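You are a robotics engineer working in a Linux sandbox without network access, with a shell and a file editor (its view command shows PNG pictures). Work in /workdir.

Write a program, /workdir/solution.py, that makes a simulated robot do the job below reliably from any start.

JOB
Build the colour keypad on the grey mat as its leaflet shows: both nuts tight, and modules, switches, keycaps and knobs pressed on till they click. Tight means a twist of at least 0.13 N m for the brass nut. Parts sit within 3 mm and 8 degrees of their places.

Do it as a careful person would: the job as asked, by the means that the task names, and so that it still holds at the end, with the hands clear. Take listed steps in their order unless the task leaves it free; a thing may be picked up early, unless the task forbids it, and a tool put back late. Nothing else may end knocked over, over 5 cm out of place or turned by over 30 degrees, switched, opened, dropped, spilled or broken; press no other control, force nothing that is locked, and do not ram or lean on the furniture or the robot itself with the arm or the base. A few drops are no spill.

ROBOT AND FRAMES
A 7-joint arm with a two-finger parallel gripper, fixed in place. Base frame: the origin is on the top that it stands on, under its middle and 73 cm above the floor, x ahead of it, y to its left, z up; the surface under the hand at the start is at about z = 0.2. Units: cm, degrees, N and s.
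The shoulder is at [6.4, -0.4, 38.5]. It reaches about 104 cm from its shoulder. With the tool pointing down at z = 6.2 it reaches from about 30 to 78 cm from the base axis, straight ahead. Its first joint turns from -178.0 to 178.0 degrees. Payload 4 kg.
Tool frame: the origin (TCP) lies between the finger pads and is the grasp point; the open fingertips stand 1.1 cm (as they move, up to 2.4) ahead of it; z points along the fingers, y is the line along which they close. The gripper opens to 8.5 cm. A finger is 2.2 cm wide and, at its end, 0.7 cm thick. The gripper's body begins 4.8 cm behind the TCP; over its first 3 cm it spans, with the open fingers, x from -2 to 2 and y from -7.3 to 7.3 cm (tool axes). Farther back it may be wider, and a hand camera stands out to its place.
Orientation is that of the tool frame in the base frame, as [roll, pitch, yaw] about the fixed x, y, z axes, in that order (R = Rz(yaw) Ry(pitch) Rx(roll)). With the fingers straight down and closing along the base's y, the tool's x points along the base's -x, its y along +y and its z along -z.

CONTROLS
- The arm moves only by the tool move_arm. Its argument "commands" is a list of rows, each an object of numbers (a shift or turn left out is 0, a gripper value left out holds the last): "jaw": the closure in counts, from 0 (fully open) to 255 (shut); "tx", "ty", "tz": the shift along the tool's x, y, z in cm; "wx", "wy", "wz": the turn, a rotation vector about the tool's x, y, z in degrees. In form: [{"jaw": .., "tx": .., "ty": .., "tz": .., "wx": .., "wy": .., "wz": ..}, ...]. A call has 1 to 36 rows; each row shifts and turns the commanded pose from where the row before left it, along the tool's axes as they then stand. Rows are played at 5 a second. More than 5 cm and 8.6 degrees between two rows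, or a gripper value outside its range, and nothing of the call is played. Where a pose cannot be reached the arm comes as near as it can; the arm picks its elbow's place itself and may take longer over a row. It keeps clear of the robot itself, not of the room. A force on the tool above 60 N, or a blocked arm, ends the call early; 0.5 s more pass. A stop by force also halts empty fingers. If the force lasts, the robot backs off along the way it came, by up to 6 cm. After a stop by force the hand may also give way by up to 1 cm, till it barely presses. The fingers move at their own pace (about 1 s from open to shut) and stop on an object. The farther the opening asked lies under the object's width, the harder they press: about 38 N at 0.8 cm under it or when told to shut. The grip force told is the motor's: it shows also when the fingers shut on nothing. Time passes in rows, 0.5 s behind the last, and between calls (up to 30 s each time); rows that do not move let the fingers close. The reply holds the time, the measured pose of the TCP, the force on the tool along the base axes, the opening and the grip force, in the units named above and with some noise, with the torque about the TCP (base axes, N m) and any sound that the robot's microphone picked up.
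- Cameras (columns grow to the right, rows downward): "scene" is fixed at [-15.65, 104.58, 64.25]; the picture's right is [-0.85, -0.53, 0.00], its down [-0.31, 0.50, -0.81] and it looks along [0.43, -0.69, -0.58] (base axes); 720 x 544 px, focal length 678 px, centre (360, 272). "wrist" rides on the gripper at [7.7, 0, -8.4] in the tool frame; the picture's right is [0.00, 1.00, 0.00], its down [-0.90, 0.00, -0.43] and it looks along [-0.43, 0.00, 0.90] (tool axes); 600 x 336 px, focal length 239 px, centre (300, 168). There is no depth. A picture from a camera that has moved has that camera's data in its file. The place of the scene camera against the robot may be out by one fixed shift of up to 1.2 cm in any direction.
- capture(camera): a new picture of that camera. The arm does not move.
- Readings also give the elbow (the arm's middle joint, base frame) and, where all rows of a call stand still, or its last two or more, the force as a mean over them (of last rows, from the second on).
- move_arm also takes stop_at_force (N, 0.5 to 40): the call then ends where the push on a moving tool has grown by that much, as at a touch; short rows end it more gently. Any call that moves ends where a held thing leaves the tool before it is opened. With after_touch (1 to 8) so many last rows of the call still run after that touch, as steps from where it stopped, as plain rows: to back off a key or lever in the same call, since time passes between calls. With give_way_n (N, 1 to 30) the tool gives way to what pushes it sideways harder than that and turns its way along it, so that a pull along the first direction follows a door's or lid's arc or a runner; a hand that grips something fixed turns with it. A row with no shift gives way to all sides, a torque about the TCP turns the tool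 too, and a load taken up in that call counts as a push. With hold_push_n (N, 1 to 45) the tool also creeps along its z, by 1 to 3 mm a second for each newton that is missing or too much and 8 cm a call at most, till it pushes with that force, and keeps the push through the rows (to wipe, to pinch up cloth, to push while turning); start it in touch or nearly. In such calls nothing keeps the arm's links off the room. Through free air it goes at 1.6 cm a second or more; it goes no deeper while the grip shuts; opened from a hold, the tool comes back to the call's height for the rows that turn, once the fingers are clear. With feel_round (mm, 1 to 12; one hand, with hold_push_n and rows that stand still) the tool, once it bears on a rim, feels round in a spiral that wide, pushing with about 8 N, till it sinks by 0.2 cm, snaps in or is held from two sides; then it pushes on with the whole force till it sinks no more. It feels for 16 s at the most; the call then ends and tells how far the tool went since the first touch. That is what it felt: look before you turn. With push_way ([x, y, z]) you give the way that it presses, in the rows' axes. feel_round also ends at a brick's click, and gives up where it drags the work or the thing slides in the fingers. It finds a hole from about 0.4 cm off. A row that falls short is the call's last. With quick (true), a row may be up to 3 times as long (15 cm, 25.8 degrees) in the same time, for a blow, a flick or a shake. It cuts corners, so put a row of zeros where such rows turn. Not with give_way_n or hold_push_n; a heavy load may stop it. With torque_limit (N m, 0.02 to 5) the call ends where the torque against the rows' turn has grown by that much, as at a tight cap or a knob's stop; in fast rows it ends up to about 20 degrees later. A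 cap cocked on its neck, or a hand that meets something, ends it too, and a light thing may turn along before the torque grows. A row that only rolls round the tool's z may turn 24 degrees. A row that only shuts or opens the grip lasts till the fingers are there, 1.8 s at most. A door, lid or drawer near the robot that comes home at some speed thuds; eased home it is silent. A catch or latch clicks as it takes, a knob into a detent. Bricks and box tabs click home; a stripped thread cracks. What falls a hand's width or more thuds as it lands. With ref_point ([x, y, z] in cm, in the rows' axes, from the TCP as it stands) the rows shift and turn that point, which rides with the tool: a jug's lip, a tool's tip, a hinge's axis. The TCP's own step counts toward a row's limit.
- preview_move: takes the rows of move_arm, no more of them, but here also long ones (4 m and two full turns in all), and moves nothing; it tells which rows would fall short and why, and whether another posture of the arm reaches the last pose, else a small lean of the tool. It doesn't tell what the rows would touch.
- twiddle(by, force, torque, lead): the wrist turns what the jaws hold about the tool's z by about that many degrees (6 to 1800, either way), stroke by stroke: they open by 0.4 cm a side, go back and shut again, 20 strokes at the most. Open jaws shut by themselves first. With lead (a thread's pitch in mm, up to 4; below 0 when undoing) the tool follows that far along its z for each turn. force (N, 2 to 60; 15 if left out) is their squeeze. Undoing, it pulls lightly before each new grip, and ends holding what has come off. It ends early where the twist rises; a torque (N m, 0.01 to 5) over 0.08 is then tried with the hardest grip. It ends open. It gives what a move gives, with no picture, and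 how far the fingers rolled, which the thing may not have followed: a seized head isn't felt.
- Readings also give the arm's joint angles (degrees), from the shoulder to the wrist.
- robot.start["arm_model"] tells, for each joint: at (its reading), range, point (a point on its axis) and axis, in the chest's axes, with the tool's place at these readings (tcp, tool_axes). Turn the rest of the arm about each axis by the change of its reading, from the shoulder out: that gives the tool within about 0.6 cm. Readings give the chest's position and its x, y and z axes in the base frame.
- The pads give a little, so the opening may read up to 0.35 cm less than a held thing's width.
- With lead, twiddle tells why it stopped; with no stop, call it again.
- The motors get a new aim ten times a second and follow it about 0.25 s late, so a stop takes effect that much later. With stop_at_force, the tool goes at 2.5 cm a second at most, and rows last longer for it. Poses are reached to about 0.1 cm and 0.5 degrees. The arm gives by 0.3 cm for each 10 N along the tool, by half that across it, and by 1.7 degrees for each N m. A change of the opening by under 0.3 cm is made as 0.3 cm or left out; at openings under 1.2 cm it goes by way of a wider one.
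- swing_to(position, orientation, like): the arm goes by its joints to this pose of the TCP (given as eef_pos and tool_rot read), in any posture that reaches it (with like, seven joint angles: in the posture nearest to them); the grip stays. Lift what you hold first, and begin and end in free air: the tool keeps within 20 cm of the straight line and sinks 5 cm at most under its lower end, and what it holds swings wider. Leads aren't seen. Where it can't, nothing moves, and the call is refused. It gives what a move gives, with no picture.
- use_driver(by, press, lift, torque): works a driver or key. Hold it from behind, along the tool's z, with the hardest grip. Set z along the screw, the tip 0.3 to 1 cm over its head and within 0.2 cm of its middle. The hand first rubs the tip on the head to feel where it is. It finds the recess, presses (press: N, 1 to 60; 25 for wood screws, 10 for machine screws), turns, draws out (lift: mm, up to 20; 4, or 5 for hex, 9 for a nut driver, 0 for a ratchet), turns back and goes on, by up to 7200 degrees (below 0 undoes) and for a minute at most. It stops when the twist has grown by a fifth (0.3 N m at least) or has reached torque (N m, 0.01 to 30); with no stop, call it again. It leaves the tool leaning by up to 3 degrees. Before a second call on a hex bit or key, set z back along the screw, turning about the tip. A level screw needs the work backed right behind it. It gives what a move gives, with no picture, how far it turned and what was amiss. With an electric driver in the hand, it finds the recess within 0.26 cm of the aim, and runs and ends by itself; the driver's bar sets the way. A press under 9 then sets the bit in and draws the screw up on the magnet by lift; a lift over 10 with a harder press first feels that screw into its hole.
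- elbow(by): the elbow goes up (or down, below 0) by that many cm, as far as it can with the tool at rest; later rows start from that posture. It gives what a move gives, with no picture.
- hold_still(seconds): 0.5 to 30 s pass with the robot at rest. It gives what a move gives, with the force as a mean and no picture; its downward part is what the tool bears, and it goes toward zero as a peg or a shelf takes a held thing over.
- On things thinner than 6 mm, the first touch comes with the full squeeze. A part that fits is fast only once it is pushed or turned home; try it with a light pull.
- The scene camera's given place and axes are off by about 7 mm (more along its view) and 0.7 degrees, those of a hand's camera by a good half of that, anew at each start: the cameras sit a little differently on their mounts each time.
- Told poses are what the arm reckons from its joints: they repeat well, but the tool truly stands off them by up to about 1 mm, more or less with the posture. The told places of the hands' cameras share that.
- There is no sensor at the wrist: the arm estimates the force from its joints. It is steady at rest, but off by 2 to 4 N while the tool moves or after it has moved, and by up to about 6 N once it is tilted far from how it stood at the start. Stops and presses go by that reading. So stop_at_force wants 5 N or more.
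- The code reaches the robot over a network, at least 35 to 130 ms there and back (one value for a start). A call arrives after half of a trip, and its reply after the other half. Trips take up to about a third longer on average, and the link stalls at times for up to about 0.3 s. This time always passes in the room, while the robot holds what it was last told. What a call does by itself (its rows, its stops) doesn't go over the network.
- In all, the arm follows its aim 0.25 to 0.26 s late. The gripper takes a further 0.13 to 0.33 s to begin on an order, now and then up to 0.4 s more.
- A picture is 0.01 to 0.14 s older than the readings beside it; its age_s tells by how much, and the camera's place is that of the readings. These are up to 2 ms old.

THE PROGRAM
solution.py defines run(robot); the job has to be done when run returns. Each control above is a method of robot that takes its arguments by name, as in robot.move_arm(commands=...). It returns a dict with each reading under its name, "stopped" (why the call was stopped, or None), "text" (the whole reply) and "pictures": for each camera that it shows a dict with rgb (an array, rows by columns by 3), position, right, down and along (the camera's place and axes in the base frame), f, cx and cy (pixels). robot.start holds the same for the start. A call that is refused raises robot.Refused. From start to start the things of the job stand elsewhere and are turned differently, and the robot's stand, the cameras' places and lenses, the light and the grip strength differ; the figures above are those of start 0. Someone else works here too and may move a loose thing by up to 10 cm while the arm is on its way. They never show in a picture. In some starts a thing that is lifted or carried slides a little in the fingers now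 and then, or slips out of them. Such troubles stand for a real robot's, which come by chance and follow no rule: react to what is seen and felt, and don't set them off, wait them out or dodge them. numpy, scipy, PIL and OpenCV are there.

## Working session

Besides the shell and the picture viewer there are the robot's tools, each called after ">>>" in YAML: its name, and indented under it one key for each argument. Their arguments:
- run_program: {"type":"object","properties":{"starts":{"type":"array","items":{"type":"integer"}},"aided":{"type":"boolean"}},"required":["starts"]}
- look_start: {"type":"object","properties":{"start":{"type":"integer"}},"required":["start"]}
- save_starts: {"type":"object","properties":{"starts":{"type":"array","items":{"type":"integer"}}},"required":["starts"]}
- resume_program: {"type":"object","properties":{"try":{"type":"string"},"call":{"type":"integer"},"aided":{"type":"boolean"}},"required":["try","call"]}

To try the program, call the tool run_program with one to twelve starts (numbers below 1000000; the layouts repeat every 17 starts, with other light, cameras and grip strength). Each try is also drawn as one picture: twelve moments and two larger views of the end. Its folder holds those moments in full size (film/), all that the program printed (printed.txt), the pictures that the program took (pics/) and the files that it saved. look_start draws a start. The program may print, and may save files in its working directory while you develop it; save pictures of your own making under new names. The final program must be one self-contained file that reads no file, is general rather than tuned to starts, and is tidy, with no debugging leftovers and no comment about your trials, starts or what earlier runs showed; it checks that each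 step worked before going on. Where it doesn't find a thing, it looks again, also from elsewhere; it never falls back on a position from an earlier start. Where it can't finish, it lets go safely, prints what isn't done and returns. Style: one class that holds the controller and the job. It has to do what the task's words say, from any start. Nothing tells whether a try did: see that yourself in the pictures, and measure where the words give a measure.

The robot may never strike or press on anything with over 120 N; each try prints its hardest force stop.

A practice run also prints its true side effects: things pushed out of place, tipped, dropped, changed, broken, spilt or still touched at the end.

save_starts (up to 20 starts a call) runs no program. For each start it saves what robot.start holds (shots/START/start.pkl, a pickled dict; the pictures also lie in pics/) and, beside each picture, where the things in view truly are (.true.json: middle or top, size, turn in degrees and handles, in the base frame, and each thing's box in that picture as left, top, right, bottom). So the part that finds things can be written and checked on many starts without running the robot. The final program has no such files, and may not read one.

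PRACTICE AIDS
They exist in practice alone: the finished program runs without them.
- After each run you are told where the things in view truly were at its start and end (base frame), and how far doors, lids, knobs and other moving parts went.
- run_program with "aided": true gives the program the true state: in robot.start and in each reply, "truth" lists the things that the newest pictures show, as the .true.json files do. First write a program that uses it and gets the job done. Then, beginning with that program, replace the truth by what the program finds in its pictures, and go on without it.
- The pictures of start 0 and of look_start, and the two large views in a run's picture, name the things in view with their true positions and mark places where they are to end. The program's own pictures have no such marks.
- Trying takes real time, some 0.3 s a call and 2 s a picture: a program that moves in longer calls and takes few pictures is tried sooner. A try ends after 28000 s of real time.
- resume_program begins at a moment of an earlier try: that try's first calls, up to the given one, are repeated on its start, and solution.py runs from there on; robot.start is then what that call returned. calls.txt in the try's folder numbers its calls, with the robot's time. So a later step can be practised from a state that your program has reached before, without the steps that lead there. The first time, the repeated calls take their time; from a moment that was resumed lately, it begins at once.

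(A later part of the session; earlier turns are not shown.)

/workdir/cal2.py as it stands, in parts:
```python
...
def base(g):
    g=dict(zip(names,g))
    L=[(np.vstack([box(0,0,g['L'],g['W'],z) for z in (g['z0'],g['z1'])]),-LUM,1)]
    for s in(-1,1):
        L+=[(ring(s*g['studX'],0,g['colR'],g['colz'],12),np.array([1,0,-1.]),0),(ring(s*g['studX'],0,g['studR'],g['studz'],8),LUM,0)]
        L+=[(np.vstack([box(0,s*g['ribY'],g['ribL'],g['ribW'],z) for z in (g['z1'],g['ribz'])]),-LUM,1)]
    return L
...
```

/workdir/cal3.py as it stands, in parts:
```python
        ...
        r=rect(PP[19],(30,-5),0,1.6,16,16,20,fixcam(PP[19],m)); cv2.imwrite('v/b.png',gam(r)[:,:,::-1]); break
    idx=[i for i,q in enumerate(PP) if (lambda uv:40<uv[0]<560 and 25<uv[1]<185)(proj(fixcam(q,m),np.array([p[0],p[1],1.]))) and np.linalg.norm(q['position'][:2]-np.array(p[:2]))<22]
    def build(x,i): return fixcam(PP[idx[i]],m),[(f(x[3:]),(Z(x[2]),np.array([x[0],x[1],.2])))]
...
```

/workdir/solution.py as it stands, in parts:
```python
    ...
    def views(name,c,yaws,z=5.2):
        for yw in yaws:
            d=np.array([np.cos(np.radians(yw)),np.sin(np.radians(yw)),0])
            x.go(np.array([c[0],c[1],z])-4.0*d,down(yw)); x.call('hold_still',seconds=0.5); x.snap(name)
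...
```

View /workdir/v/a.png

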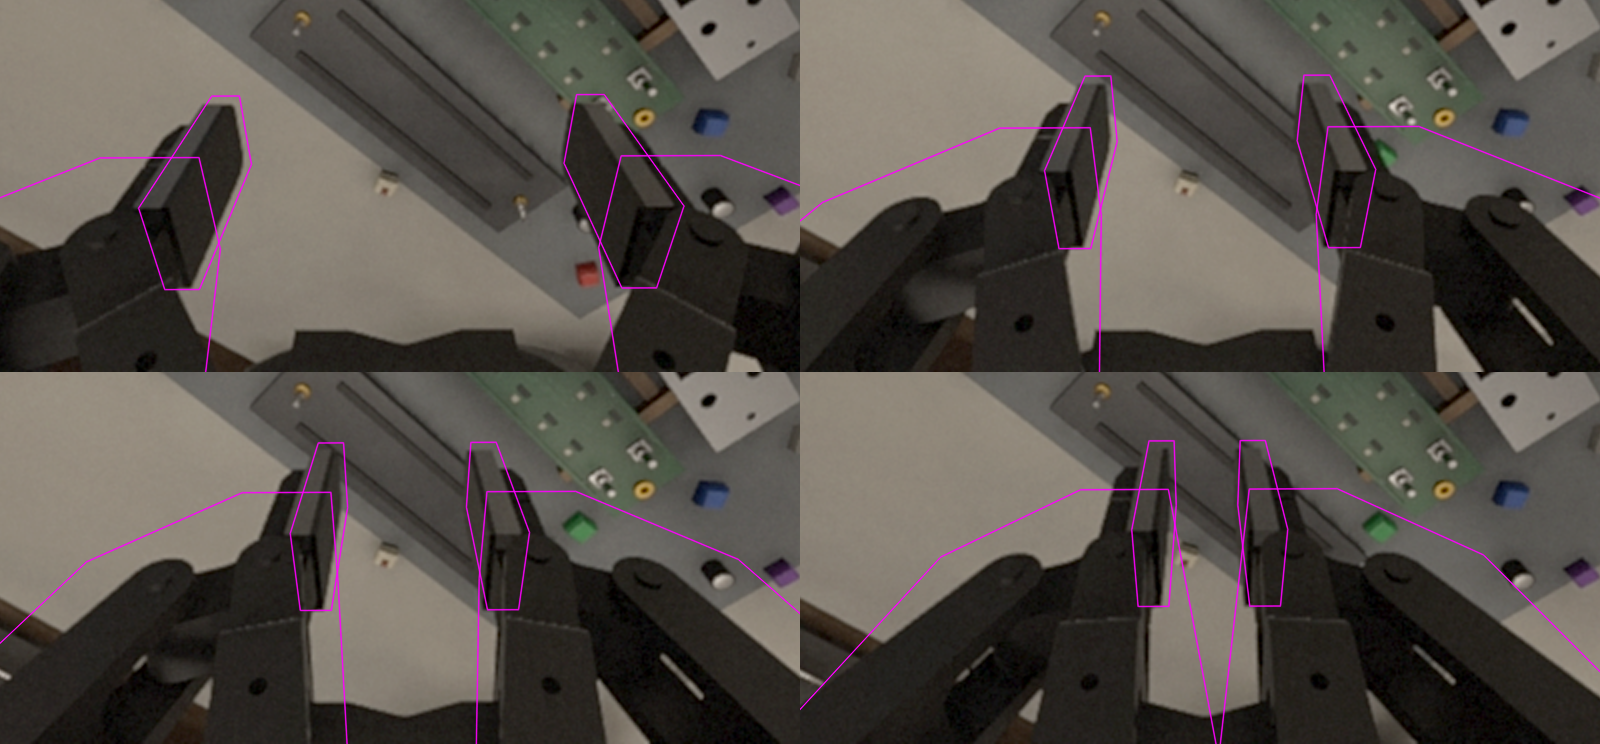

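View /workdir/runs/005_start3/pics/000_scene.png

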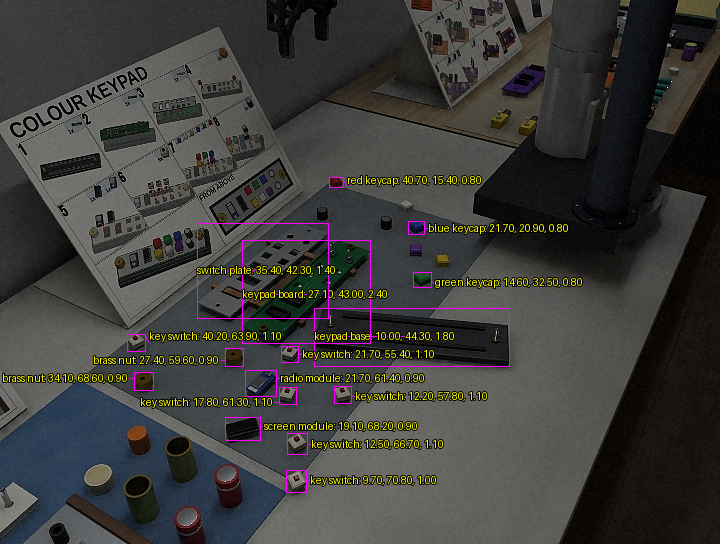

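```bash
mkdir -p /workdir/src; cd /workdir; cat > src/a_geometry.py <<'E'
"""Builds the colour keypad on the grey mat, in the order of its leaflet.

Units are cm, degrees, N and N m. Poses are 4 x 4 matrices in the base frame unless named otherwise.
Things are found by fitting small solid models to the edges in the wrist camera's pictures.
"""
from types import SimpleNamespace

import cv2
import numpy as np
from scipy import fft
from scipy.spatial.transform import Rotation

# ---------------------------------------------------------------------------------------- geometry

UP = np.array([0.0, 0.0, 1.0])
inverse = np.linalg.inv
norm = np.linalg.norm


def shift(x=0.0, y=0.0, z=0.0):
    pose = np.eye(4)
    pose[:3, 3] = x, y, z
    return pose


def turn(x=0.0, y=0.0, z=0.0):
    """The turn by a rotation vector."""
    pose = np.eye(4)
    pose[:3, :3] = Rotation.from_rotvec([x, y, z], degrees=True).as_matrix()
    return pose


def frame(x, y, z, yaw=0.0):
    return shift(x, y, z) @ turn(z=yaw)


def carry(pose, points):
    return np.asarray(points, float) @ pose[:3, :3].T + pose[:3, 3]


def rotation_vector(pose):
    return Rotation.from_matrix(pose[:3, :3]).as_rotvec(degrees=True)


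def wrap(angle, period=360.0):
    return (angle + period / 2) % period - period / 2


def yaw_of(pose):
    return np.degrees(np.arctan2(pose[1, 0], pose[0, 0]))


def tilt_of(pose):
    return np.degrees(np.arccos(np.clip(pose[2, 2], -1, 1)))


def apart(first, second):
    """The level distance between two poses."""
    return norm(first[:2, 3] - second[:2, 3])


def unit(vectors):
    return vectors / np.maximum(norm(vectors, axis=-1, keepdims=True), 1e-9)


def oblong(length, width, z, x=0.0, y=0.0):
    corners = np.array([[-1, -1, 0], [1, -1, 0], [1, 1, 0], [-1, 1, 0]])
    return corners * [length / 2, width / 2, 0] + [x, y, z]


def disc(radius, z, x=0.0, y=0.0):
    count = 16 if radius > 0.4 else 8
    angles = np.arange(count) * 2 * np.pi / count
    radius /= np.cos(np.pi / count) ** 0.67
    return np.c_[x + radius * np.cos(angles), y + radius * np.sin(angles), np.full(count, z)]


E
cat > src/b_models.py <<'E'
# ------------------------------------------------------------------------------------------ models

# The step in (log brightness, red over green, yellow over blue) from the surroundings into each paint.
CONTRAST = {
    "light": (1.0, 0.0, 0.0), "dark": (-1.0, 0.0, 0.0), "black": (-1.0, 0.0, 0.0),
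    "red": (0.0, 0.7, 0.3), "green": (0.0, -0.9, 0.2), "blue": (0.0, -0.3, -0.8),
    "yellow": (0.0, 0.2, 0.8), "purple": (0.0, 0.5, -0.8), "white": (1.0, 0.0, 0.0),
    "cream": (0.9, 0.0, 0.8), "brass": (0.0, 0.3, 0.8), "wood": (0.0, 0.8, 0.8),
    "navy": (0.0, -0.3, -0.9), "tin": (0.0, 0.3, 0.9), "bare": (0.0, 1.2, -0.3),
}
SHADED = ("red", "green", "blue", "yellow", "purple", "white", "cream", "brass")


def solid(paint, *levels):
    """A convex solid through the given outlines, from the bottom up; one outline makes a flat mark."""
    sides = [unit(np.cross(np.roll(low, -1, 0) - low, high - low)) for low, high in zip(levels, levels[1:])]
    bands = [np.tile(-UP, (len(levels[0]), 1)), *sides, np.tile(UP, (len(levels[0]), 1))]
    edges = [(ring, np.roll(ring, -1, 0), below, above) for ring, below, above in zip(levels, bands, bands[1:])]
    edges += [(low, high, side, np.roll(side, 1, 0)) for low, high, side in zip(levels, levels[1:], sides)]
    normals = np.vstack([-UP, UP, *sides])
    anchors = np.vstack([levels[0][0], levels[-1][0], *levels[:-1]])
    return SimpleNamespace(paint=paint, corners=np.vstack(levels), flat=not sides,
                           edges=[np.vstack(column) for column in zip(*edges)],
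                           planes=np.c_[normals, -np.sum(normals * anchors, 1)])


def block(paint, length, width, bottom, top, x=0.0, y=0.0):
    return solid(paint, oblong(length, width, bottom, x, y), oblong(length, width, top, x, y))


def drum(paint, radius, bottom, top, x=0.0, y=0.0):
    return solid(paint, disc(radius, bottom, x, y), disc(radius, top, x, y))


def model(solids, spacing):
    """Sample points along the edges of some solids, with the two faces that meet at each."""
    rows = []
    for index, body in enumerate(solids):
        for start, end, first, second in zip(*body.edges):
            length = norm(end - start)
            count = max(1, int(length / spacing))
            for share in (np.arange(count) + 0.5) / count:
                rows.append([*(start + share * (end - start)), *unit(end - start), *first, *second,
                             *body.corners.mean(0), *CONTRAST[body.paint], index, min(1, length / spacing)])
    table = np.array(rows)
    owner = table[:, 18].astype(int)
    corners = np.vstack([body.corners for body in solids])
    return SimpleNamespace(solids=solids, point=table[:, 0:3], tangent=table[:, 3:6], first=table[:, 6:9],
                           second=table[:, 9:12], inside=table[:, 12:15], contrast=table[:, 15:18],
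                           weight=table[:, 19], shaded=np.array([body.paint in SHADED for body in solids])[owner],
                           corners=corners, low=corners.min(0), high=corners.max(0))


# The keypad's frame: x runs from the modules to the knobs, y to the back row of keys, z = 0 under the base.
STUDS = (-10.8, 10.8)
SOCKETS = {"radio": -7.5, "screen": -4.1}
KEYS = {"red": (-0.8, 1.55), "green": (2.0, 1.55), "blue": (4.8, 1.55),
        "yellow": (-0.8, -1.55), "white": (2.0, -1.55), "purple": (4.8, -1.55)}
SHAFTS = ((7.9, 1.55), (7.9, -1.55))
MAT_TOP, RACK_TOP = 0.2, 1.2

MODELS = {
    "mat": model([solid("dark", oblong(56, 32, 0))], 1.0),
    "rack": model([block("wood", 1.0, 17.0, 0, 1.0, x) for x in (-6, 6)] + [block("wood", 11, 1.0, 0, 0.5)], 0.5),
    "base": model([solid("dark", oblong(24.9, 6.9, 1.2))]
                  + [solid("dark", oblong(19, 0.6, 1.6, 0, y)) for y in (-2, 2)]
                  + [solid("brass", disc(0.5, 1.6, x)) for x in STUDS], 0.4),
    "board": model([solid("green", oblong(23.56, 5.8, 0.2))]
                   + [solid("brass", disc(0.63, 0.6, x)) for x in STUDS]
                   + [solid("dark", disc(0.3, 0.6, x)) for x in STUDS]
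                   + [block("bare", 1.55, 3.14, 0.2, 1.05, x) for x in SOCKETS.values()]
                   + [block("bare", 1.2, 1.2, 0.2, 0.62, *at) for at in SHAFTS]
                   + [solid("light", oblong(0.44, 0.4, 0.28, x, y - 0.38)) for x, y in KEYS.values()]
                   + [solid("bare", oblong(1.1, 0.44, 0.28, x, y + 0.32)) for x, y in KEYS.values()], 0.35),
    "plate": model([solid("light", oblong(23.6, 5.79, 0.3))]
                   + [solid("dark", disc(0.3, 0.3, x)) for x in STUDS]
                   + [solid("dark", oblong(1.74, 3.32, 0.3, x)) for x in SOCKETS.values()]
                   + [solid("dark", oblong(1.4, 1.4, 0.3, *at)) for at in KEYS.values()]
                   + [solid("dark", disc(0.55, 0.3, *at)) for at in SHAFTS], 0.35),
    "nut": model([drum("brass", 1.04, 0, 1.4), solid("dark", disc(0.25, 1.4))], 0.2),
    "radio": model([block("navy", 1.9, 3.6, 0.7, 0.92), block("tin", 1.25, 1.7, 0.92, 1.2, 0, 0.28),
                    block("tin", 0.72, 0.56, 0.92, 1.24, 0, -1.47), solid("tin", oblong(1.22, 0.42, 0.93, 0, 1.49))],
                   0.2),
    "screen": model([block("black", 1.9, 3.6, 0.7, 0.92), block("black", 1.42, 3.4, 0.92, 1.3)], 0.2),
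    "switch": model([solid("cream", oblong(1.55, 1.55, 0.5), oblong(1.55, 1.55, 1.2), oblong(1.27, 1.27, 1.33)),
                     block("red", 0.45, 0.45, 1.33, 1.65)], 0.15),
    "knob": model([drum("black", 0.85, 0, 1.6), solid("light", disc(0.65, 1.6))], 0.2),
    **{colour: model([solid(colour, oblong(1.79, 1.79, 0), oblong(1.79, 1.79, 0.8), oblong(1.4, 1.4, 1.2))], 0.2)
       for colour in KEYS},
}


def fingertip(opening):
    """How far the fingertips stand ahead of the TCP; they swing on an arc."""
    return 1.1 + 5.715 * (np.sqrt(1 - (opening / 11.43 - 0.094) ** 2) - 0.759)


def finger_solids(opening):
    """What the gripper hides from the wrist camera, in the tool frame."""
    tip, solids = fingertip(opening), [block("black", 4.4, 15, -9, -4.0)]
    for side in (-1, 1):
        inner = side * opening / 2
        solids += [solid("black", oblong(2.3, 1.7, tip - 3.8, 0, inner + side * 0.8),
                         oblong(2.3, 0.85, tip, 0, inner + side * 0.38)),
                   solid("black", oblong(4, 7, -5, 0, inner + side * 3.5),
                         oblong(2.6, 3, tip - 3.8, 0, inner + side * 1.5))]
    return solids


E
cat > src/c_vision.py <<'E'
# ------------------------------------------------------------------------------------------ vision


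def told_camera(picture):
    pose = shift(*picture["position"])
    axes = np.column_stack([picture["right"], picture["down"], picture["along"]])
    pose[:3, :3] = Rotation.from_matrix(axes).as_matrix()
    return pose


def neutral_colour(rgb):
    """The colour of the dull surfaces that fill most of a picture."""
    pixels = cv2.blur(rgb.astype(np.float32), (5, 5))[::4, ::4].reshape(-1, 3)
    brightness = pixels.mean(1)
    return np.median(pixels[brightness > 0.6 * np.median(brightness)], axis=0)


def make_view(picture, camera, neutral):
    """A picture as (log brightness, red over green, yellow over blue), with the neutral colour at zero."""
    rgb = cv2.GaussianBlur(picture["rgb"].astype(np.float32), (0, 0), 0.6) / np.float32(neutral)
    red, green, blue = rgb.transpose(2, 0, 1)
    level = rgb.mean(2)
    image = np.dstack([np.log((level + 0.3) / 1.3), (red - green) / (level + 0.25),
                       ((red + green) / 2 - blue) / (level + 0.25)]).astype(np.float32)
    return SimpleNamespace(picture=picture, image=image, camera=camera, focal=picture["f"],
                           centre=np.array([picture["cx"], picture["cy"]]), size=np.array(image.shape[1::-1]),
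                           blockers=[])


def project(view, points):
    local = (np.asarray(points) - view.camera[:3, 3]) @ view.camera[:3, :3]
    return view.centre + view.focal * local[..., :2] / np.maximum(local[..., 2:], 1e-3)


def unproject(view, pixel, z):
    ray = view.camera[:3, :3] @ np.append((np.asarray(pixel) - view.centre) / view.focal, 1.0)
    return view.camera[:3, 3] + ray * (z - view.camera[2, 3]) / min(ray[2], -1e-3)


def sample(image, pixels):
    """Values at (rows, columns, 2) sub-pixel places."""
    places = np.clip(pixels - 0.5, -9, 9999).astype(np.float32)
    return cv2.remap(image, places, None, cv2.INTER_LINEAR, borderMode=cv2.BORDER_REPLICATE)


def hidden(points, eye, solids):
    """Which points have one of the solids between them and the eye, all in the same frame."""
    result = np.zeros(len(points), bool)
    for body in solids:
        if not body.flat:
            height = points @ body.planes[:, :3].T + body.planes[:, 3] + 0.02
            slope = (eye - points) @ body.planes[:, :3].T
            crossing = -height / np.where(np.abs(slope) < 1e-9, 1e-9, slope)
            enter = np.where(slope < 0, crossing, 0).max(1)
            result |= np.maximum(enter, 0) < np.where(slope >= 0, crossing, 1).min(1).clip(max=1)
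    return result


def in_sight(view, points):
    """Which points lie in the picture and clear of the hand and what it holds."""
    pixels = project(view, points)
    seen = np.all((pixels > 3) & (pixels < view.size - 3), axis=1)
    for pose, solids in view.blockers:
        back = inverse(pose)
        seen[seen] = ~hidden(carry(back, points[seen]), carry(back, view.camera[:3, 3]), solids)
    return seen


def visible_edges(view, shape, pose):
    """The edge points of a model that a view should show: outlines, and creases under lit faces."""
    eye = carry(inverse(pose), view.camera[:3, 3])
    ray = eye - shape.point
    first, second = np.sum(shape.first * ray, 1) > 0, np.sum(shape.second * ray, 1) > 0
    lighter = (shape.first - shape.second) @ pose[2, :3]
    crease = first & second & shape.shaded & (np.abs(lighter) > 0.3)
    chosen = np.flatnonzero((first != second) | crease)
    chosen = chosen[~hidden(shape.point[chosen], eye, shape.solids)]
    chosen = chosen[in_sight(view, carry(pose, shape.point[chosen]))]
    crease, point = crease[chosen, None], shape.point[chosen]
    outward = np.where(crease, (shape.second - shape.first)[chosen] * np.sign(lighter[chosen, None]),
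                       point - shape.inside[chosen])
    across = np.cross(ray[chosen], shape.tangent[chosen])
    across = (across * np.sign(np.sum(across * outward, 1, keepdims=True))) @ pose[:3, :3].T
    in_picture = across @ view.camera[:3, :2]
    point = carry(pose, point)
    depth = (point - view.camera[:3, 3]) @ view.camera[:3, 2:3]
    scale = view.focal / depth / np.maximum(norm(in_picture, axis=1, keepdims=True), 1e-9)
    return SimpleNamespace(point=point, pixel=project(view, point), normal=unit(in_picture), gain=across * scale,
                           contrast=np.where(crease, [1.0, 0.0, 0.0], shape.contrast[chosen]),
                           weight=shape.weight[chosen] * np.where(crease[:, 0], 0.5, 1.0))


def measure_edges(view, edges, reach):
    """For each edge point: how many pixels outward the nearest fitting step lies, and how clear it is."""
    steps = np.arange(-reach - 1.5, reach + 1.6, 0.5)
    profile = sample(view.image, edges.pixel[:, None] + edges.normal[:, None] * steps[:, None])
    profile = np.einsum("nsc,nc->ns", profile, edges.contrast)
    drop, steps = profile[:, :-2] - profile[:, 2:], steps[1:-1]
    before, middle, after = drop[:, :-2], drop[:, 1:-1], drop[:, 2:]
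    merit = np.sqrt(middle.clip(0)) * ((middle >= before) & (middle > after))
    merit *= np.exp(-0.5 * (steps[1:-1] / (0.8 * reach)) ** 2)
    best = np.arange(len(drop)), merit.argmax(1)
    bend = np.minimum(before[best] - 2 * middle[best] + after[best], -1e-6)
    offset = steps[1:-1][best[1]] + np.clip(0.25 * (before[best] - after[best]) / bend, -0.5, 0.5)
    strength = middle[best].clip(0) * (merit[best] > 0)
    return offset, strength ** 2 / (strength ** 2 + 0.03 ** 2)


def edge_equations(view, shape, pose, reach):
    """Offsets of a model's edges in a view, with robust weights and the share that is borne out."""
    edges = visible_edges(view, shape, pose)
    if len(edges.point) < 6:
        return None
    edges.offset, clarity = measure_edges(view, edges, reach)
    edges.trust = edges.weight * clarity / (1 + (edges.offset / (0.35 * reach)) ** 2)
    edges.borne = np.sum(edges.weight * clarity * np.exp(-0.5 * (edges.offset / 0.8) ** 2))
    return edges


def motion_rows(edges, pivot):
    """The pixels by which each edge point moves per cm and per degree about a pivot."""
    return np.c_[edges.gain, np.radians(np.cross(edges.point - pivot, edges.gain))]


def nudged(pose, step):
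    """A pose moved by a shift and a turn about its own origin, both along the base axes."""
    return shift(*(pose[:3, 3] + step[:3])) @ turn(*step[3:]) @ shift(*-pose[:3, 3]) @ pose


LYING = (9, 9, 1e-3, 1e-3, 1e-3, 90)
FREE = (9, 9, 0.3, 20, 20, 90)


def refine(views, shape, pose, doubt=LYING, reaches=(4, 3, 2, 2, 1.5, 1.5), axes=np.eye(3)):
    """Fits a model's pose to the views. doubt is how far the shifts and turns along axes may be out."""
    basis = np.kron(np.eye(2), axes) * doubt
    total, support, extent = np.zeros(6), 0.0, 0.0
    for reach in reaches:
        found = [edges for view in views if (edges := edge_equations(view, shape, pose, reach))]
        if not found:
            return SimpleNamespace(pose=pose, support=0.0, extent=0.0)
        rows = np.vstack([motion_rows(edges, pose[:3, 3]) for edges in found]) @ basis
        weighted = rows.T * np.concatenate([edges.trust for edges in found])
        step = np.linalg.solve(weighted @ rows + np.eye(6),
                               weighted @ np.concatenate([edges.offset for edges in found]) - total)
        pose, total = nudged(pose, basis @ step), total + step
        extent = sum(edges.weight.sum() for edges in found)
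        support = sum(edges.borne for edges in found) / extent
    return SimpleNamespace(pose=pose, support=support, extent=extent)


def scan(views, shape, z, middle, span, scale, yaws, dull_inside=False):
    """Searches a square of the table for a large flat thing; gives its likeliest pose and the score."""
    count = fft.next_fast_len(int(span * scale))
    line = (np.arange(count) - count // 2) / scale
    grid = np.dstack([*np.meshgrid(line + middle[0], line + middle[1]), np.full((count, count), z + shape.point[0, 2])])
    kinds, kind_of = np.unique(shape.contrast, axis=0, return_inverse=True)
    slopes, colour, cover = np.zeros((len(kinds), count, count), complex), np.zeros((count, count)), 0
    for view in views:
        seen = in_sight(view, grid.reshape(-1, 3)).reshape(count, count)
        pixels_per_cell = view.focal / norm(view.camera[:3, 3] - [*middle, z]) / scale
        image = sample(cv2.GaussianBlur(view.image, (0, 0), max(0.5, 0.6 * pixels_per_cell)), project(view, grid))
        down, right = np.gradient(np.moveaxis(image @ kinds.T, 2, 0), axis=(1, 2))
        slopes += seen * (right + 1j * down) / (np.hypot(right, down) + 0.03)
        colour += seen * np.minimum(norm(image[..., 1:], axis=2) / 0.3, 1)
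        cover = cover + seen
    spectra, colour = fft.fft2(slopes / np.maximum(cover, 1)), colour / np.maximum(cover, 1)
    colour_spectrum = fft.fft2(colour)
    level = np.abs(shape.tangent[:, 2]) < 0.1
    weight = shape.weight * level / np.sum(shape.weight * level)
    normal = shape.tangent[:, 1] - 1j * shape.tangent[:, 0]
    best = (-np.inf, None)
    for yaw in yaws:
        cells = np.round(carry(turn(z=yaw), shape.point)[:, :2] * scale).astype(int)
        stamp = np.zeros(spectra.shape, complex)
        np.add.at(stamp, (kind_of, cells[:, 1], cells[:, 0]), -normal * weight * np.exp(1j * np.radians(yaw)))
        product = np.sum(spectra * np.conj(fft.fft2(stamp)), axis=0)
        if dull_inside:
            area = cv2.fillConvexPoly(np.zeros((count, count)), cv2.convexHull(cells + count // 2), 1.0)
            product -= colour_spectrum * np.conj(fft.fft2(fft.ifftshift(area))) / area.sum()
        scores = fft.ifft2(product).real
        row, column = np.unravel_index(scores.argmax(), scores.shape)
        if scores[row, column] > best[0]:
            best = (scores[row, column], frame(*grid[row, column, :2], z, yaw))
    return SimpleNamespace(score=best[0], pose=best[1])


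E
cat > build.sh <<'E'
#!/bin/bash
cd /workdir; cat src/[a-d]_*.py > core.py; cat src/[a-z]_*.py > full.py
E
chmod +x build.sh; ./build.sh; cat > dbg.py <<'E'
from full import *
import pickle,json,time
np.set_printoptions(precision=2,suppress=True,linewidth=200)
def gam(a,g=.65): return (255*(a/255.)**g).astype(np.uint8)
def overlay(view,items,k=2,crop=None,g=.65):
    im=cv2.resize(gam(view.picture['rgb'],g),None,fx=k,fy=k,interpolation=cv2.INTER_CUBIC)
    for it in items:
        n,pose=it[:2]; e=visible_edges(view,MODELS[n] if isinstance(n,str) else n,pose)
        for p,nn in zip(e.pixel*k-.5,e.normal):
            t=np.array([-nn[1],nn[0]])*k*.6
            cv2.line(im,tuple(np.round((p-t)*16).astype(int).tolist()),tuple(np.round((p+t)*16).astype(int).tolist()),(255,0,255),1,cv2.LINE_AA,4)
        if len(it)>2 and len(e.pixel): cv2.putText(im,it[2],tuple(int(a) for a in e.pixel.min(0)*k),0,.45,(255,255,0),1)
    if crop is not None:
        u,v,w,h=crop; im=cv2.getRectSubPix(im,(w*k,h*k),(float(u*k),float(v*k)))
    return im
def tile(ims,n,name='v/a.png'):
    ims=list(ims)+[np.zeros_like(ims[0])]*(-len(ims)%n)
    cv2.imwrite('/workdir/'+name,np.vstack([np.hstack(ims[k:k+n]) for k in range(0,len(ims),n)])[:,:,::-1])
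def pp(p): return f'({p[0,3]:.2f},{p[1,3]:.2f},{p[2,3]:.2f} y{yaw_of(p):.1f} t{tilt_of(p):.1f})'
E
cat > t_mat.py <<'E'
from dbg import *
import sys,glob
for s in sorted(int(g.split('/')[1]) for g in glob.glob('shots/*')):
    d=pickle.load(open(f'shots/{s}/start.pkl','rb')); p=d['pictures']['scene']; t=time.time()
    v=make_view(p,told_camera(p),neutral_colour(p['rgb']))
    r=scan([v],MODELS['mat'],.2,(20,0),190,1.2,range(0,180,2),True)
    f=refine([v],MODELS['mat'],r.pose,reaches=(10,8,5,3,3))
    T=json.load(open(f'shots/{s}/pics/000_scene.true.json'))['things']
    print(s,round(r.score,2),pp(r.pose),pp(f.pose),round(f.support,2),carry(inverse(f.pose),T[2]['centre']),round(time.time()-t,1))
E
python3 t_mat.py
```

```text
0 0.29 (2.50,-9.17,0.20 y92.0 t0.0) (1.89,-9.35,0.20 y91.2 t0.0) 0.33 [ 51.5  -40.61   1.2 ] 0.2
1 0.41 (32.50,-47.50,0.20 y90.0 t0.0) (32.41,-46.99,0.20 y89.8 t0.0) 0.51 [ 0.02 -8.99  1.2 ] 0.2
2 0.35 (46.67,11.67,0.20 y46.0 t0.0) (46.62,11.92,0.20 y45.2 t0.0) 0.58 [  3.46 -12.46   1.2 ] 0.2
3 0.38 (25.83,40.83,0.20 y90.0 t0.0) (25.46,40.99,0.20 y90.1 t0.0) 0.31 [ 1.29 -9.94  1.2 ] 0.2
4 0.41 (53.33,8.33,0.20 y46.0 t0.0) (53.32,8.37,0.20 y45.1 t0.0) 0.58 [-0.64 -9.65  1.2 ] 0.2
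5 0.27 (36.67,-32.50,0.20 y0.0 t0.0) (37.43,-32.12,0.20 y-0.0 t0.0) 0.72 [ 0.67 -9.78  1.2 ] 0.2
6 0.31 (52.50,8.33,0.20 y46.0 t0.0) (52.17,8.71,0.20 y45.1 t0.0) 0.69 [ -0.09 -10.71   1.2 ] 0.2
7 0.34 (31.67,42.50,0.20 y90.0 t0.0) (31.50,42.98,0.20 y89.9 t0.0) 0.46 [ 0.04 -9.9   1.2 ] 0.2
8 0.37 (12.50,-50.00,0.20 y136.0 t0.0) (12.00,-50.03,0.20 y135.7 t0.0) 0.46 [-2.83  9.63  1.2 ] 0.2
9 0.41 (30.83,41.67,0.20 y90.0 t0.0) (30.81,41.78,0.20 y90.1 t0.0) 0.49 [  1.2  -10.59   1.2 ] 0.2
10 0.26 (30.83,42.50,0.20 y92.0 t0.0) (30.06,42.40,0.20 y90.1 t0.0) 0.7 [  0.58 -11.34   1.2 ] 0.2
11 0.29 (31.67,-31.67,0.20 y2.0 t0.0) (31.35,-31.24,0.20 y0.8 t0.0) 0.71 [  1.51 -10.18   1.2 ] 0.2
12 0.35 (31.67,37.50,0.20 y90.0 t0.0) (31.59,37.90,0.20 y90.1 t0.0) 0.25 [ 0.09 -9.81  1.2 ] 0.2
13 0.37 (44.17,1.67,0.20 y46.0 t0.0) (44.57,1.97,0.20 y45.2 t0.0) 0.73 [ -0.29 -10.74   1.2 ] 0.2
14 0.3 (30.83,37.50,0.20 y90.0 t0.0) (30.52,37.77,0.20 y89.6 t0.0) 0.64 [ 0.4  -9.48  1.2 ] 0.2
15 0.26 (27.50,42.50,0.20 y88.0 t0.0) (27.61,42.45,0.20 y89.3 t0.0) 0.48 [ 0.65 -8.78  1.2 ] 0.2
16 0.43 (45.00,1.67,0.20 y44.0 t0.0) (45.04,1.37,0.20 y44.9 t0.0) 0.67 [  0.22 -10.49   1.2 ] 0.2
```

```bash
cd /workdir; python3 - <<'E'
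from dbg import *
def tri(obs):
    A=np.zeros((3,3));b=np.zeros(3)
    for s,uv in obs:
        p=pickle.load(open(f'shots/{s}/start.pkl','rb'))['pictures']['scene']; C=told_camera(p)
        d=unit(C[:3,:3]@np.array([(uv[0]-360)/p['f'],(uv[1]-272)/p['f'],1])); M=np.eye(3)-np.outer(d,d); A+=M;b+=M@C[:3,3]
    return np.linalg.solve(A,b)
print(tri([(0,(494,228)),(9,(492,178)),(7,(506,168)),(12,(429,209)),(10,(480,240)),(14,(449,173))]))
print(tri([(0,(661,269)),(12,(574,225)),(9,(654,196)),(10,(634,254)),(14,(591,189))]))
ims=[]
for s in (1,2,8,13):
    p=pickle.load(open(f'shots/{s}/start.pkl','rb'))['pictures']['scene']; v=make_view(p,told_camera(p),(1,1,1))
    m=model([block('dark',24,27,6,9.6,0,0),drum('dark',9,0,6),drum('dark',4.7,9.6,38,6,0)],.7)
    ims.append(overlay(v,[(m,np.eye(4))],k=1,g=.5)[:420])
tile(ims,2)
E
```

```text
[11.81 21.21 10.74]
[-10.    17.79   9.13]
```

View /workdir/v/a.png

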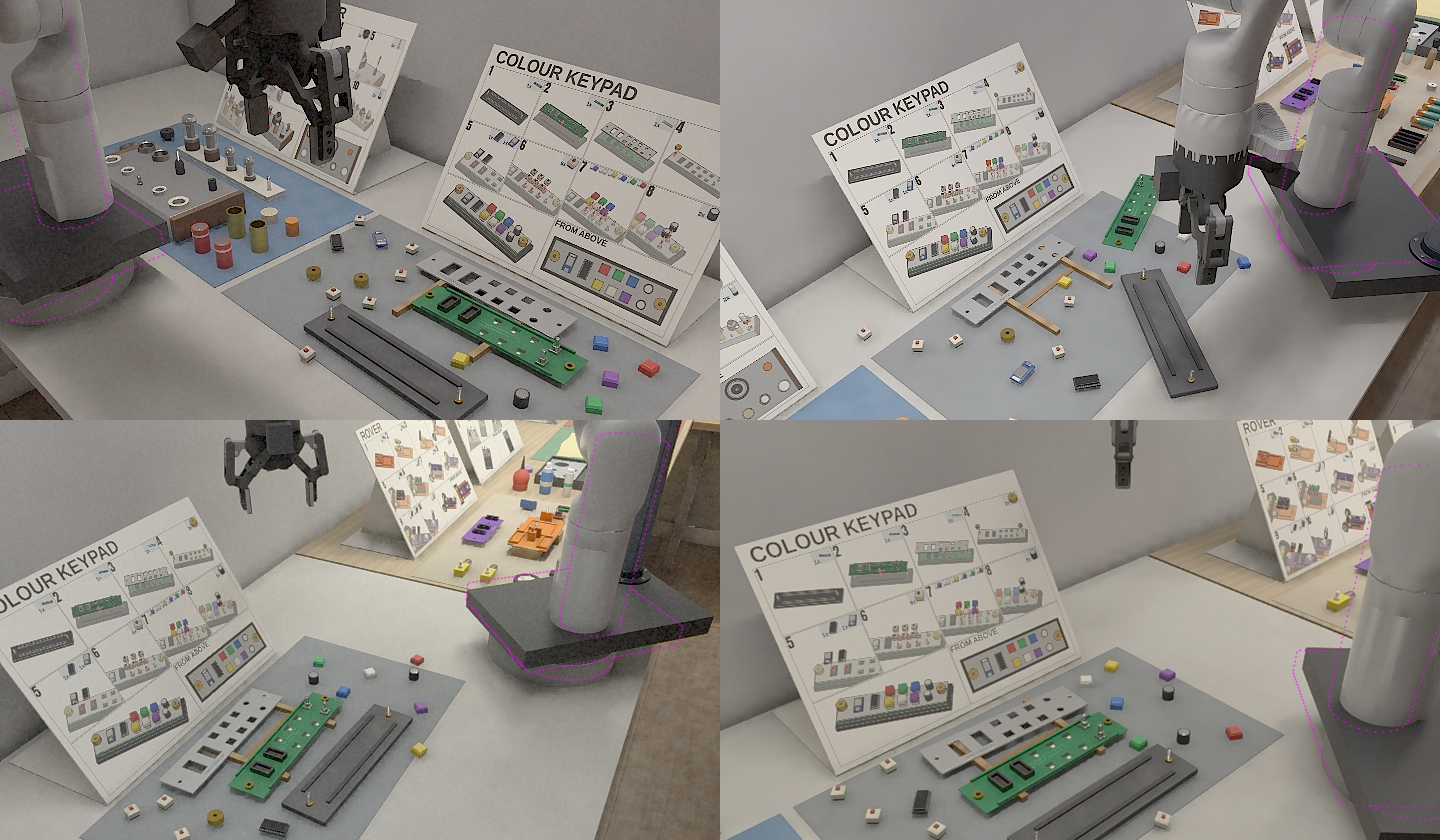

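```bash
cd /workdir
python3 - <<'E'
s=open('src/c_vision.py').read()
s=s.replace("""    colour_spectrum = fft.fft2(colour)
""","""    colour_spectrum = fft.fft2(colour)
    under_robot = norm(grid[..., :2], axis=2) < shape.high[1] + 10
""").replace("scores = fft.ifft2(product).real\n","scores = fft.ifft2(product).real - under_robot\n")
s=s.replace("under_robot = norm(grid[..., :2], axis=2) < shape.high[1] + 10","under_robot = norm(grid[..., :2], axis=2) < shape.high[1] + 12")
s+='''def calibrate(views, tools, mount, plate, height_doubt):
    """Fits the wrist camera's place on the tool, and the plate's pose, to views of the plate."""
    doubt = np.array([1, 1, 1, 1, 1, 1, 9, 9, height_doubt, 1e-3, 1e-3, 90])
    total = np.zeros(12)
    for reach in (12, 9, 6, 4, 3, 2, 2, 1.5):
        normal, demand, supports = np.eye(12), -total, []
        for view, tool in zip(views, tools):
            view.camera = tool @ mount
            edges = edge_equations(view, MODELS["plate"], plate, reach)
            supports.append(edges.borne / edges.weight.sum() if edges else 0.0)
            if edges:
                of_camera = -motion_rows(edges, view.camera[:3, 3]) @ np.kron(np.eye(2), tool[:3, :3])
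                rows = np.c_[of_camera, motion_rows(edges, plate[:3, 3])] * doubt
                normal += (rows.T * edges.trust) @ rows
                demand = demand + (rows.T * edges.trust) @ edges.offset
        step = np.linalg.solve(normal, demand)
        total += step
        mount, plate = nudged(mount, (step * doubt)[:6]), nudged(plate, (step * doubt)[6:])
    return SimpleNamespace(mount=mount, plate=plate, support=min(supports))


'''
open('src/c_vision.py','w').write(s)
E
cat > src/e_reach.py <<'E'
# ------------------------------------------------------------------------------------ arm and room

SHOULDER = np.array([6.0, 0.0, 38.5])
HAND_LENGTH = 30.95
STRETCH = (27.0, 72.0)
PEDESTAL = (frame(0, 3.5, 0), np.array([-12, -17.5, 6.0]), np.array([12, 17.5, 10.5]))
COLUMN = (np.eye(4), np.array([-10, -7, 0.0]), np.array([11, 7, 45.0]))
LEAFLET_FOOT, LEAFLET_SLOPE = 17.3, np.radians(60)
HOVER = 6.3
JAW_OPENINGS = ((0.0, 0.48, 1.12, 1.84, 2.52, 3.52, 5.24, 6.84, 8.52), (255, 240, 220, 200, 180, 150, 100, 50, 0))


def upright(position, heading):
    """The tool pose with the fingers straight down and the camera's side toward the heading."""
    return frame(*position, heading) @ turn(x=180)


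def heading_of(tool):
    return np.degrees(np.arctan2(tool[0, 1], -tool[1, 1])) * -1


def wrist_of(tool):
    """The middle of the wrist, from the shoulder."""
    return tool[:3, 3] - HAND_LENGTH * tool[:3, 2] - SHOULDER


def bearing_of(tool):
    wrist = wrist_of(tool)
    return np.degrees(np.arctan2(wrist[1], wrist[0]))


def in_reach(tool):
    return STRETCH[0] <= norm(wrist_of(tool)) <= STRETCH[1]


def leaned(tool, pivot, axis, angle):
    return shift(*pivot) @ turn(*(axis * angle)) @ shift(*-np.asarray(pivot)) @ tool


def hand_points(opening):
    """Points on the outside of the fingers, the gripper, the camera and the wrist, in the tool frame."""
    tip, half = fingertip(opening), opening / 2
    slices = [oblong(2.2, 0.7, tip - back, 0, side * (half + 0.35)) for side in (-1, 1) for back in (0, 0.8)]
    slices += [oblong(2.2, 1.3, tip - 2.2, 0, side * (half + 0.65)) for side in (-1, 1)]
    slices += [oblong(3.2, 2.2, tip - 4.0, 0, side * (half + 1.1)) for side in (-1, 1)]
    slices += [oblong(4, 2 * max(half + 3.1, 5.5), z) for z in (-4.0, -7.8)]
    slices += [oblong(4, 4.5, z, 8.2) for z in (-7.5, -12)] + [oblong(4, 4.5, -13, -8)]
    slices += [disc(4.8, z)[::2] for z in (-9, -15, -22, -30)]
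    return np.vstack([np.vstack([outline, (outline + np.roll(outline, 1, 0)) / 2]) for outline in slices])


def box_distance(points, pose, low, high):
    """The signed distance of each point from a box."""
    outside = np.abs(carry(inverse(pose), points) - (low + high) / 2) - (high - low) / 2
    return norm(outside.clip(0), axis=1) + outside.max(1).clip(max=0)


E
cat > src/g_controller.py <<'E'
class KeypadBuilder:
    """Drives the arm and builds the keypad."""

    def __init__(self, robot):
        self.robot = robot
        self.state = robot.start
        self.aim = self.tool()
        self.opening = self.state["grip_width"]
        nominal = heading_of(self.aim) - bearing_of(self.aim)
        self.roll = self.state["joint angles"][6] + wrap(nominal - self.state["joint angles"][6])
        self.told_mount = inverse(self.aim) @ told_camera(robot.start["pictures"]["wrist"])
        self.mount = self.told_mount
        self.neutral = neutral_colour(robot.start["pictures"]["wrist"]["rgb"])
        self.mat = None
        self.things = []
        self.held = None

    # ---- moving

    def tool(self):
        pose = shift(*self.state["eef_pos"])
        pose[:3, :3] = Rotation.from_euler("xyz", self.state["tool_rot"], degrees=True).as_matrix()
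        return pose

    def call(self, control, **arguments):
        self.state = getattr(self.robot, control)(**arguments)
        return self.state

    def rows_along(self, path):
        rows = []
        for start, end in zip([self.aim, *path], path):
            step = inverse(start) @ end
            rows.append(dict(zip(("tx", "ty", "tz", "wx", "wy", "wz"),
                                 np.r_[step[:3, 3], rotation_vector(step)].tolist())))
        return rows

    def play(self, path, opening=None, **options):
        """Moves through a list of poses; tells whether it came to the end without a stop."""
        for first in range(0, len(path), 36):
            piece = path[first:first + 36]
            rows = self.rows_along(piece)
            if opening is not None:
                self.opening = opening
                rows[0]["jaw"] = float(np.interp(opening, *JAW_OPENINGS))
            self.call("move_arm", commands=rows, **options)
            stopped = bool(self.state["stopped"])
            for pose in piece + [self.tool()]:
                self.roll += wrap(heading_of(pose) - bearing_of(pose) - self.roll)
            self.aim = self.tool() if stopped or "hold_push_n" in options else piece[-1]
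            if stopped:
                return False
        return True

    def roll_at(self, goal):
        """How far the wrist would stand rolled from its middle at a pose."""
        roll = wrap(heading_of(goal) - bearing_of(goal))
        other = roll - np.sign(roll) * 360
        return other if abs(other) < 190 and abs(other - self.roll) < abs(roll - self.roll) else roll

    def line(self, start, goal, stride=4.5, sweep=None):
        """Poses on the straight way between two poses; sweep is the turn about the vertical."""
        first, last = heading_of(start), heading_of(goal)
        sweep = wrap(last - first) if sweep is None else sweep
        lean = rotation_vector(inverse(turn(z=-first) @ start) @ turn(z=-last) @ goal)
        way = goal[:3, 3] - start[:3, 3]
        count = int(max(1, np.ceil(norm(way) / stride), np.ceil((abs(sweep) + norm(lean)) / 8)))
        return [nudged(start, np.r_[way * share, 0, 0, sweep * share]) @ turn(*(lean * share))
                for share in np.arange(1, count + 1) / count]

    def glide(self, goal, opening=None, stride=4.5, rest=0, **options):
        return self.play(self.line(self.aim, goal, stride) + [goal] * rest, opening, **options)

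    def route(self, goal, height):
        """Up to a height of the TCP, across within reach, and down to the goal."""
        def raised(pose):
            return shift(z=max(0.0, height - pose[2, 3])) @ pose
        sweep = self.roll_at(goal) - self.roll + wrap(bearing_of(goal) - bearing_of(self.aim))
        sweep += wrap(heading_of(goal) - heading_of(self.aim) - sweep)
        across = self.line(raised(self.aim), raised(goal), 4.0, sweep)
        for index, pose in enumerate(across[:-1]):
            wrist = wrist_of(pose)
            radius = np.sqrt(max(np.clip(norm(wrist), *STRETCH) ** 2 - wrist[2] ** 2, 0))
            across[index] = shift(*(unit(wrist[:2]) * radius - wrist[:2])) @ pose
        path = [self.aim]
        for pose in [raised(self.aim), *across, goal]:
            if not np.allclose(pose, path[-1], atol=1e-4):
                path += self.line(path[-1], pose, 4.9)
        return path[1:]

    def travel(self, goal, opening=None, rest=2):
        """Goes to a pose by the lowest route that clears everything."""
        lowest = HOVER + fingertip(self.opening)
        routes = []
        for height in (lowest, lowest + 4, lowest + 9, lowest + 16):
            path = self.route(goal, height)
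            room = min((self.room(pose, self.opening) for pose in path if pose[2, 3] > lowest - 0.01), default=9)
            routes.append((room, path))
            if room > 1.0:
                break
        if not self.play(max(routes, key=lambda entry: entry[0])[1] + [goal] * rest, opening):
            raise Trouble(f"the arm was stopped on its way: {self.state['stopped']}")

    def room(self, tool, opening, ignore=None):
        """The least distance from the hand, and what it holds, to the room and the things in it."""
        points = hand_points(opening)
        if self.held:
            points = np.vstack([points, carry(self.held.grip, MODELS[self.held.kind].corners)])
        points = carry(tool, points)
        on_mat = carry(inverse(self.mat), points)
        leaflet = (LEAFLET_FOOT - on_mat[:, 1]) * np.sin(LEAFLET_SLOPE) + on_mat[:, 2] * np.cos(LEAFLET_SLOPE)
        boxes = [PEDESTAL, COLUMN, (self.mat, np.array([-45, -14, 0]), np.array([-31.8, 8, 5.5])),
                 (self.mat, np.array([-90, -14, 0]), np.array([-39, 16, 15]))]
        for thing in self.things:
            if thing is not ignore and thing is not self.held and apart(thing.pose, tool) < 28:
                boxes += [(thing.pose, *box) for box in thing.boxes]
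        return min(leaflet.min(), *(box_distance(points, *box).min() for box in boxes))

    # ---- looking

    def look(self):
        picture = self.robot.capture(camera="wrist")["pictures"]["wrist"]
        tool = told_camera(picture) @ inverse(self.told_mount)
        view = make_view(picture, tool @ self.mount, self.neutral)
        view.tool = tool
        view.blockers = [(tool, finger_solids(self.state["grip_width"]))]
        return view

    def viewpoint(self, target, distance, heading, pitch=12.0):
        """A pose from which the camera looks down on a point, leaning only as far as it has to."""
        tool = upright((0, 0, 0), heading) @ turn(y=pitch)
        sight = self.mount[:3, 3] + distance * np.array([-np.sin(np.radians(12)), 0, np.cos(np.radians(12))])
        tool = shift(*(target - carry(tool, sight))) @ tool
        axis = np.cross(UP, unit(np.append(target[:2] - SHOULDER[:2], 0)))
        for angle in sorted(range(-44, 45, 4), key=abs):
            pose = leaned(tool, target, axis, angle)
            low = carry(pose, hand_points(self.opening))[:, 2].min()
            if in_reach(pose) and low > HOVER - 1 and self.room(pose, self.opening) > 1.5:
                return pose
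        return None

    def look_at(self, target, distance, headings, pitch=12.0):
        for heading in headings:
            pose = self.viewpoint(np.asarray(target, float), distance, heading, pitch)
            if pose is not None:
                self.travel(pose)
                return self.look()
        return None

E
cat > src/f_trouble.py <<'E'
class Trouble(Exception):
    """A step went wrong."""


E
./build.sh; python3 - <<'E'
from dbg import *
print(heading_of(upright((0,0,0),30)), heading_of(upright((0,0,0),-130)@turn(y=20)), (upright((0,0,0),0)@turn(y=12))[:3,2])
E
```

```text
-29.999999999999996 130.0 [ 0.21 -0.   -0.98]
```

```bash
cd /workdir; sed -i 's/-tool\[1, 1\])) \* -1/-tool[1, 1]))/' src/e_reach.py; cat > src/h_survey.py <<'E'
    # ---- taking stock

    def take_mat(self, pose):
        """Keeps the mat's frame with its y toward the leaflet, which stands on the side away from the robot."""
        self.mat = pose if carry(inverse(pose), SHOULDER)[1] < 0 else pose @ turn(z=180)

    def find_mat(self):
        picture = self.robot.start["pictures"]["scene"]
        view = make_view(picture, told_camera(picture), neutral_colour(picture["rgb"]))
        self.take_mat(scan([view], MODELS["mat"], MAT_TOP, (20, 0), 190, 1.5, range(180), True).pose)
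        view = self.look_at(carry(self.mat, (0, -3, 0)), 42, [yaw_of(self.mat) + 90])
        found = scan([view], MODELS["mat"], MAT_TOP, self.mat[:2, 3], 90, 2.5, range(180), True)
        self.take_mat(refine([view], MODELS["mat"], found.pose).pose)
        colours = sample(cv2.blur(view.picture["rgb"], (5, 5)),
                         project(view, carry(self.mat, MODELS["mat"].point * 0.8))[None])[0]
        self.neutral = np.median(colours, axis=0)
        return found

    def survey(self):
        spots = [(22 * along * side, across, 0) for across, side in ((-17, 1), (-3, -1), (11, 1))
                 for along in (-1, 0, 1)]
        heading = yaw_of(self.mat) + 90
        views = [self.look_at(carry(self.mat, spot), 23, [heading, heading + 180]) for spot in spots]
        return [view for view in views if view]

    def calibration_views(self, plate):
        radial = np.degrees(np.arctan2(plate[1, 3], plate[0, 3] - SHOULDER[0]))
        views = []
        for along, heading, pitch in ((-4, -100, 0), (-4, 0, 20), (4, 0, -12), (4, 100, 0)):
            views.append(self.look_at(carry(plate, (along, 0, 0.3)), 18.5, [radial + heading], pitch))
        return [view for view in views if view]

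E
cat > src/z_run.py <<'E'

def run(robot):
    KeypadBuilder(robot).build()
E
cat > devrec.py <<'E'
import pickle,time,numpy as np,sys
SKIP=('stopped','text','time','eef_pos','tool_rot','contact_force','wrist_torque','grip_width','gripper_force','joint angles','elbow',"joints allow a turn about the tool's z of",'chest position','chest axes','truth','pictures','arm_model')
class Rec:
    def __init__(s,r):
        s.r=r; s.start=r.start; s.Refused=r.Refused; s.f=open('log.txt','w'); s.pk=open('rec.pkl','wb'); s.n=0; s.t0=time.time(); s.truth=r.start.get('truth')
        pickle.dump(('start',{},r.start),s.pk)
    def P(s,*a): print(*a,file=s.f,flush=True)
    def __getattr__(s,name):
        fn=getattr(s.r,name)
        def call(**kw):
            o=fn(**kw); s.n+=1
            if o.get('truth'): s.truth=o['truth']
            q=dict(o); q['pictures']={c:{k:v for k,v in p.items() if k!='rgb'} for c,p in o.get('pictures',{}).items()}
            pickle.dump((name,kw,q),s.pk); s.pk.flush()
            a={k:(round(v,2) if isinstance(v,float) else v) for k,v in kw.items() if k!='commands'}
            if 'eef_pos' in o:
                s.P(f"#{s.n} {name[:4]}{len(kw.get('commands',''))}",a or '',o['eef_pos'],o['tool_rot'],'F',o['contact_force'],'Tz',o['wrist_torque'][2],'w',o['grip_width'],o['gripper_force'],o['stopped'] or '',{k:v for k,v in o.items() if k not in SKIP and k!='mean force'} or '','j',[round(j) for j in o['joint angles']],f"t{o['time']} r{time.time()-s.t0:.0f}")
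            else: s.P(f'#{s.n} {name}',o['text'] if name!='capture' else '')
            return o
        return call
def load(run):
    import cv2,glob
    f=open(run+'/rec.pkl','rb'); out=[]
    while True:
        try: out.append(pickle.load(f))
        except EOFError: break
    for i,(n,kw,o) in enumerate(out):
        if n=='capture':
            for c,p in o['pictures'].items():
                im=cv2.imread(f'{run}/pics/{i:03d}_{c}.png')
                if im is not None: p['rgb']=im[:,:,::-1].copy()
    return out
E
cat > solution.py <<'E'
import sys; sys.path.insert(0,'/workdir')
from dbg import *
from devrec import Rec
def run(robot):
    r=Rec(robot); b=KeypadBuilder(r)
    f=b.find_mat(); r.P('mat',f.score,pp(b.mat),b.neutral)
    V=b.survey()
    f=scan(V,MODELS['plate'],RACK_TOP,b.mat[:2,3],85,3,range(0,360,2)); r.P('plate',f.score,pp(f.pose))
    pl=refine(V,MODELS['plate'],f.pose).pose
    C=b.calibration_views(pl)
    for hd in (2,1e-3):
        c=calibrate(C,[v.tool for v in C],b.told_mount,pl,hd); r.P('cal',len(C),c.support,pp(c.plate),c.mount[:3,3],rotation_vector(c.mount@inverse(b.told_mount)))
    b.mount=c.mount
    pickle.dump(dict(mat=b.mat,mount=b.mount,neutral=b.neutral,plate=c.plate,nv=len(V)),open('state.pkl','wb'))
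    for u,v in ((-20,-6),(-20,6),(20,6),(20,-6)):
        b.look_at(carry(b.mat,(u,v,0)),16,[yaw_of(b.mat)+90,yaw_of(b.mat)-90],0)
E
./build.sh
```

```text
(no output)
```

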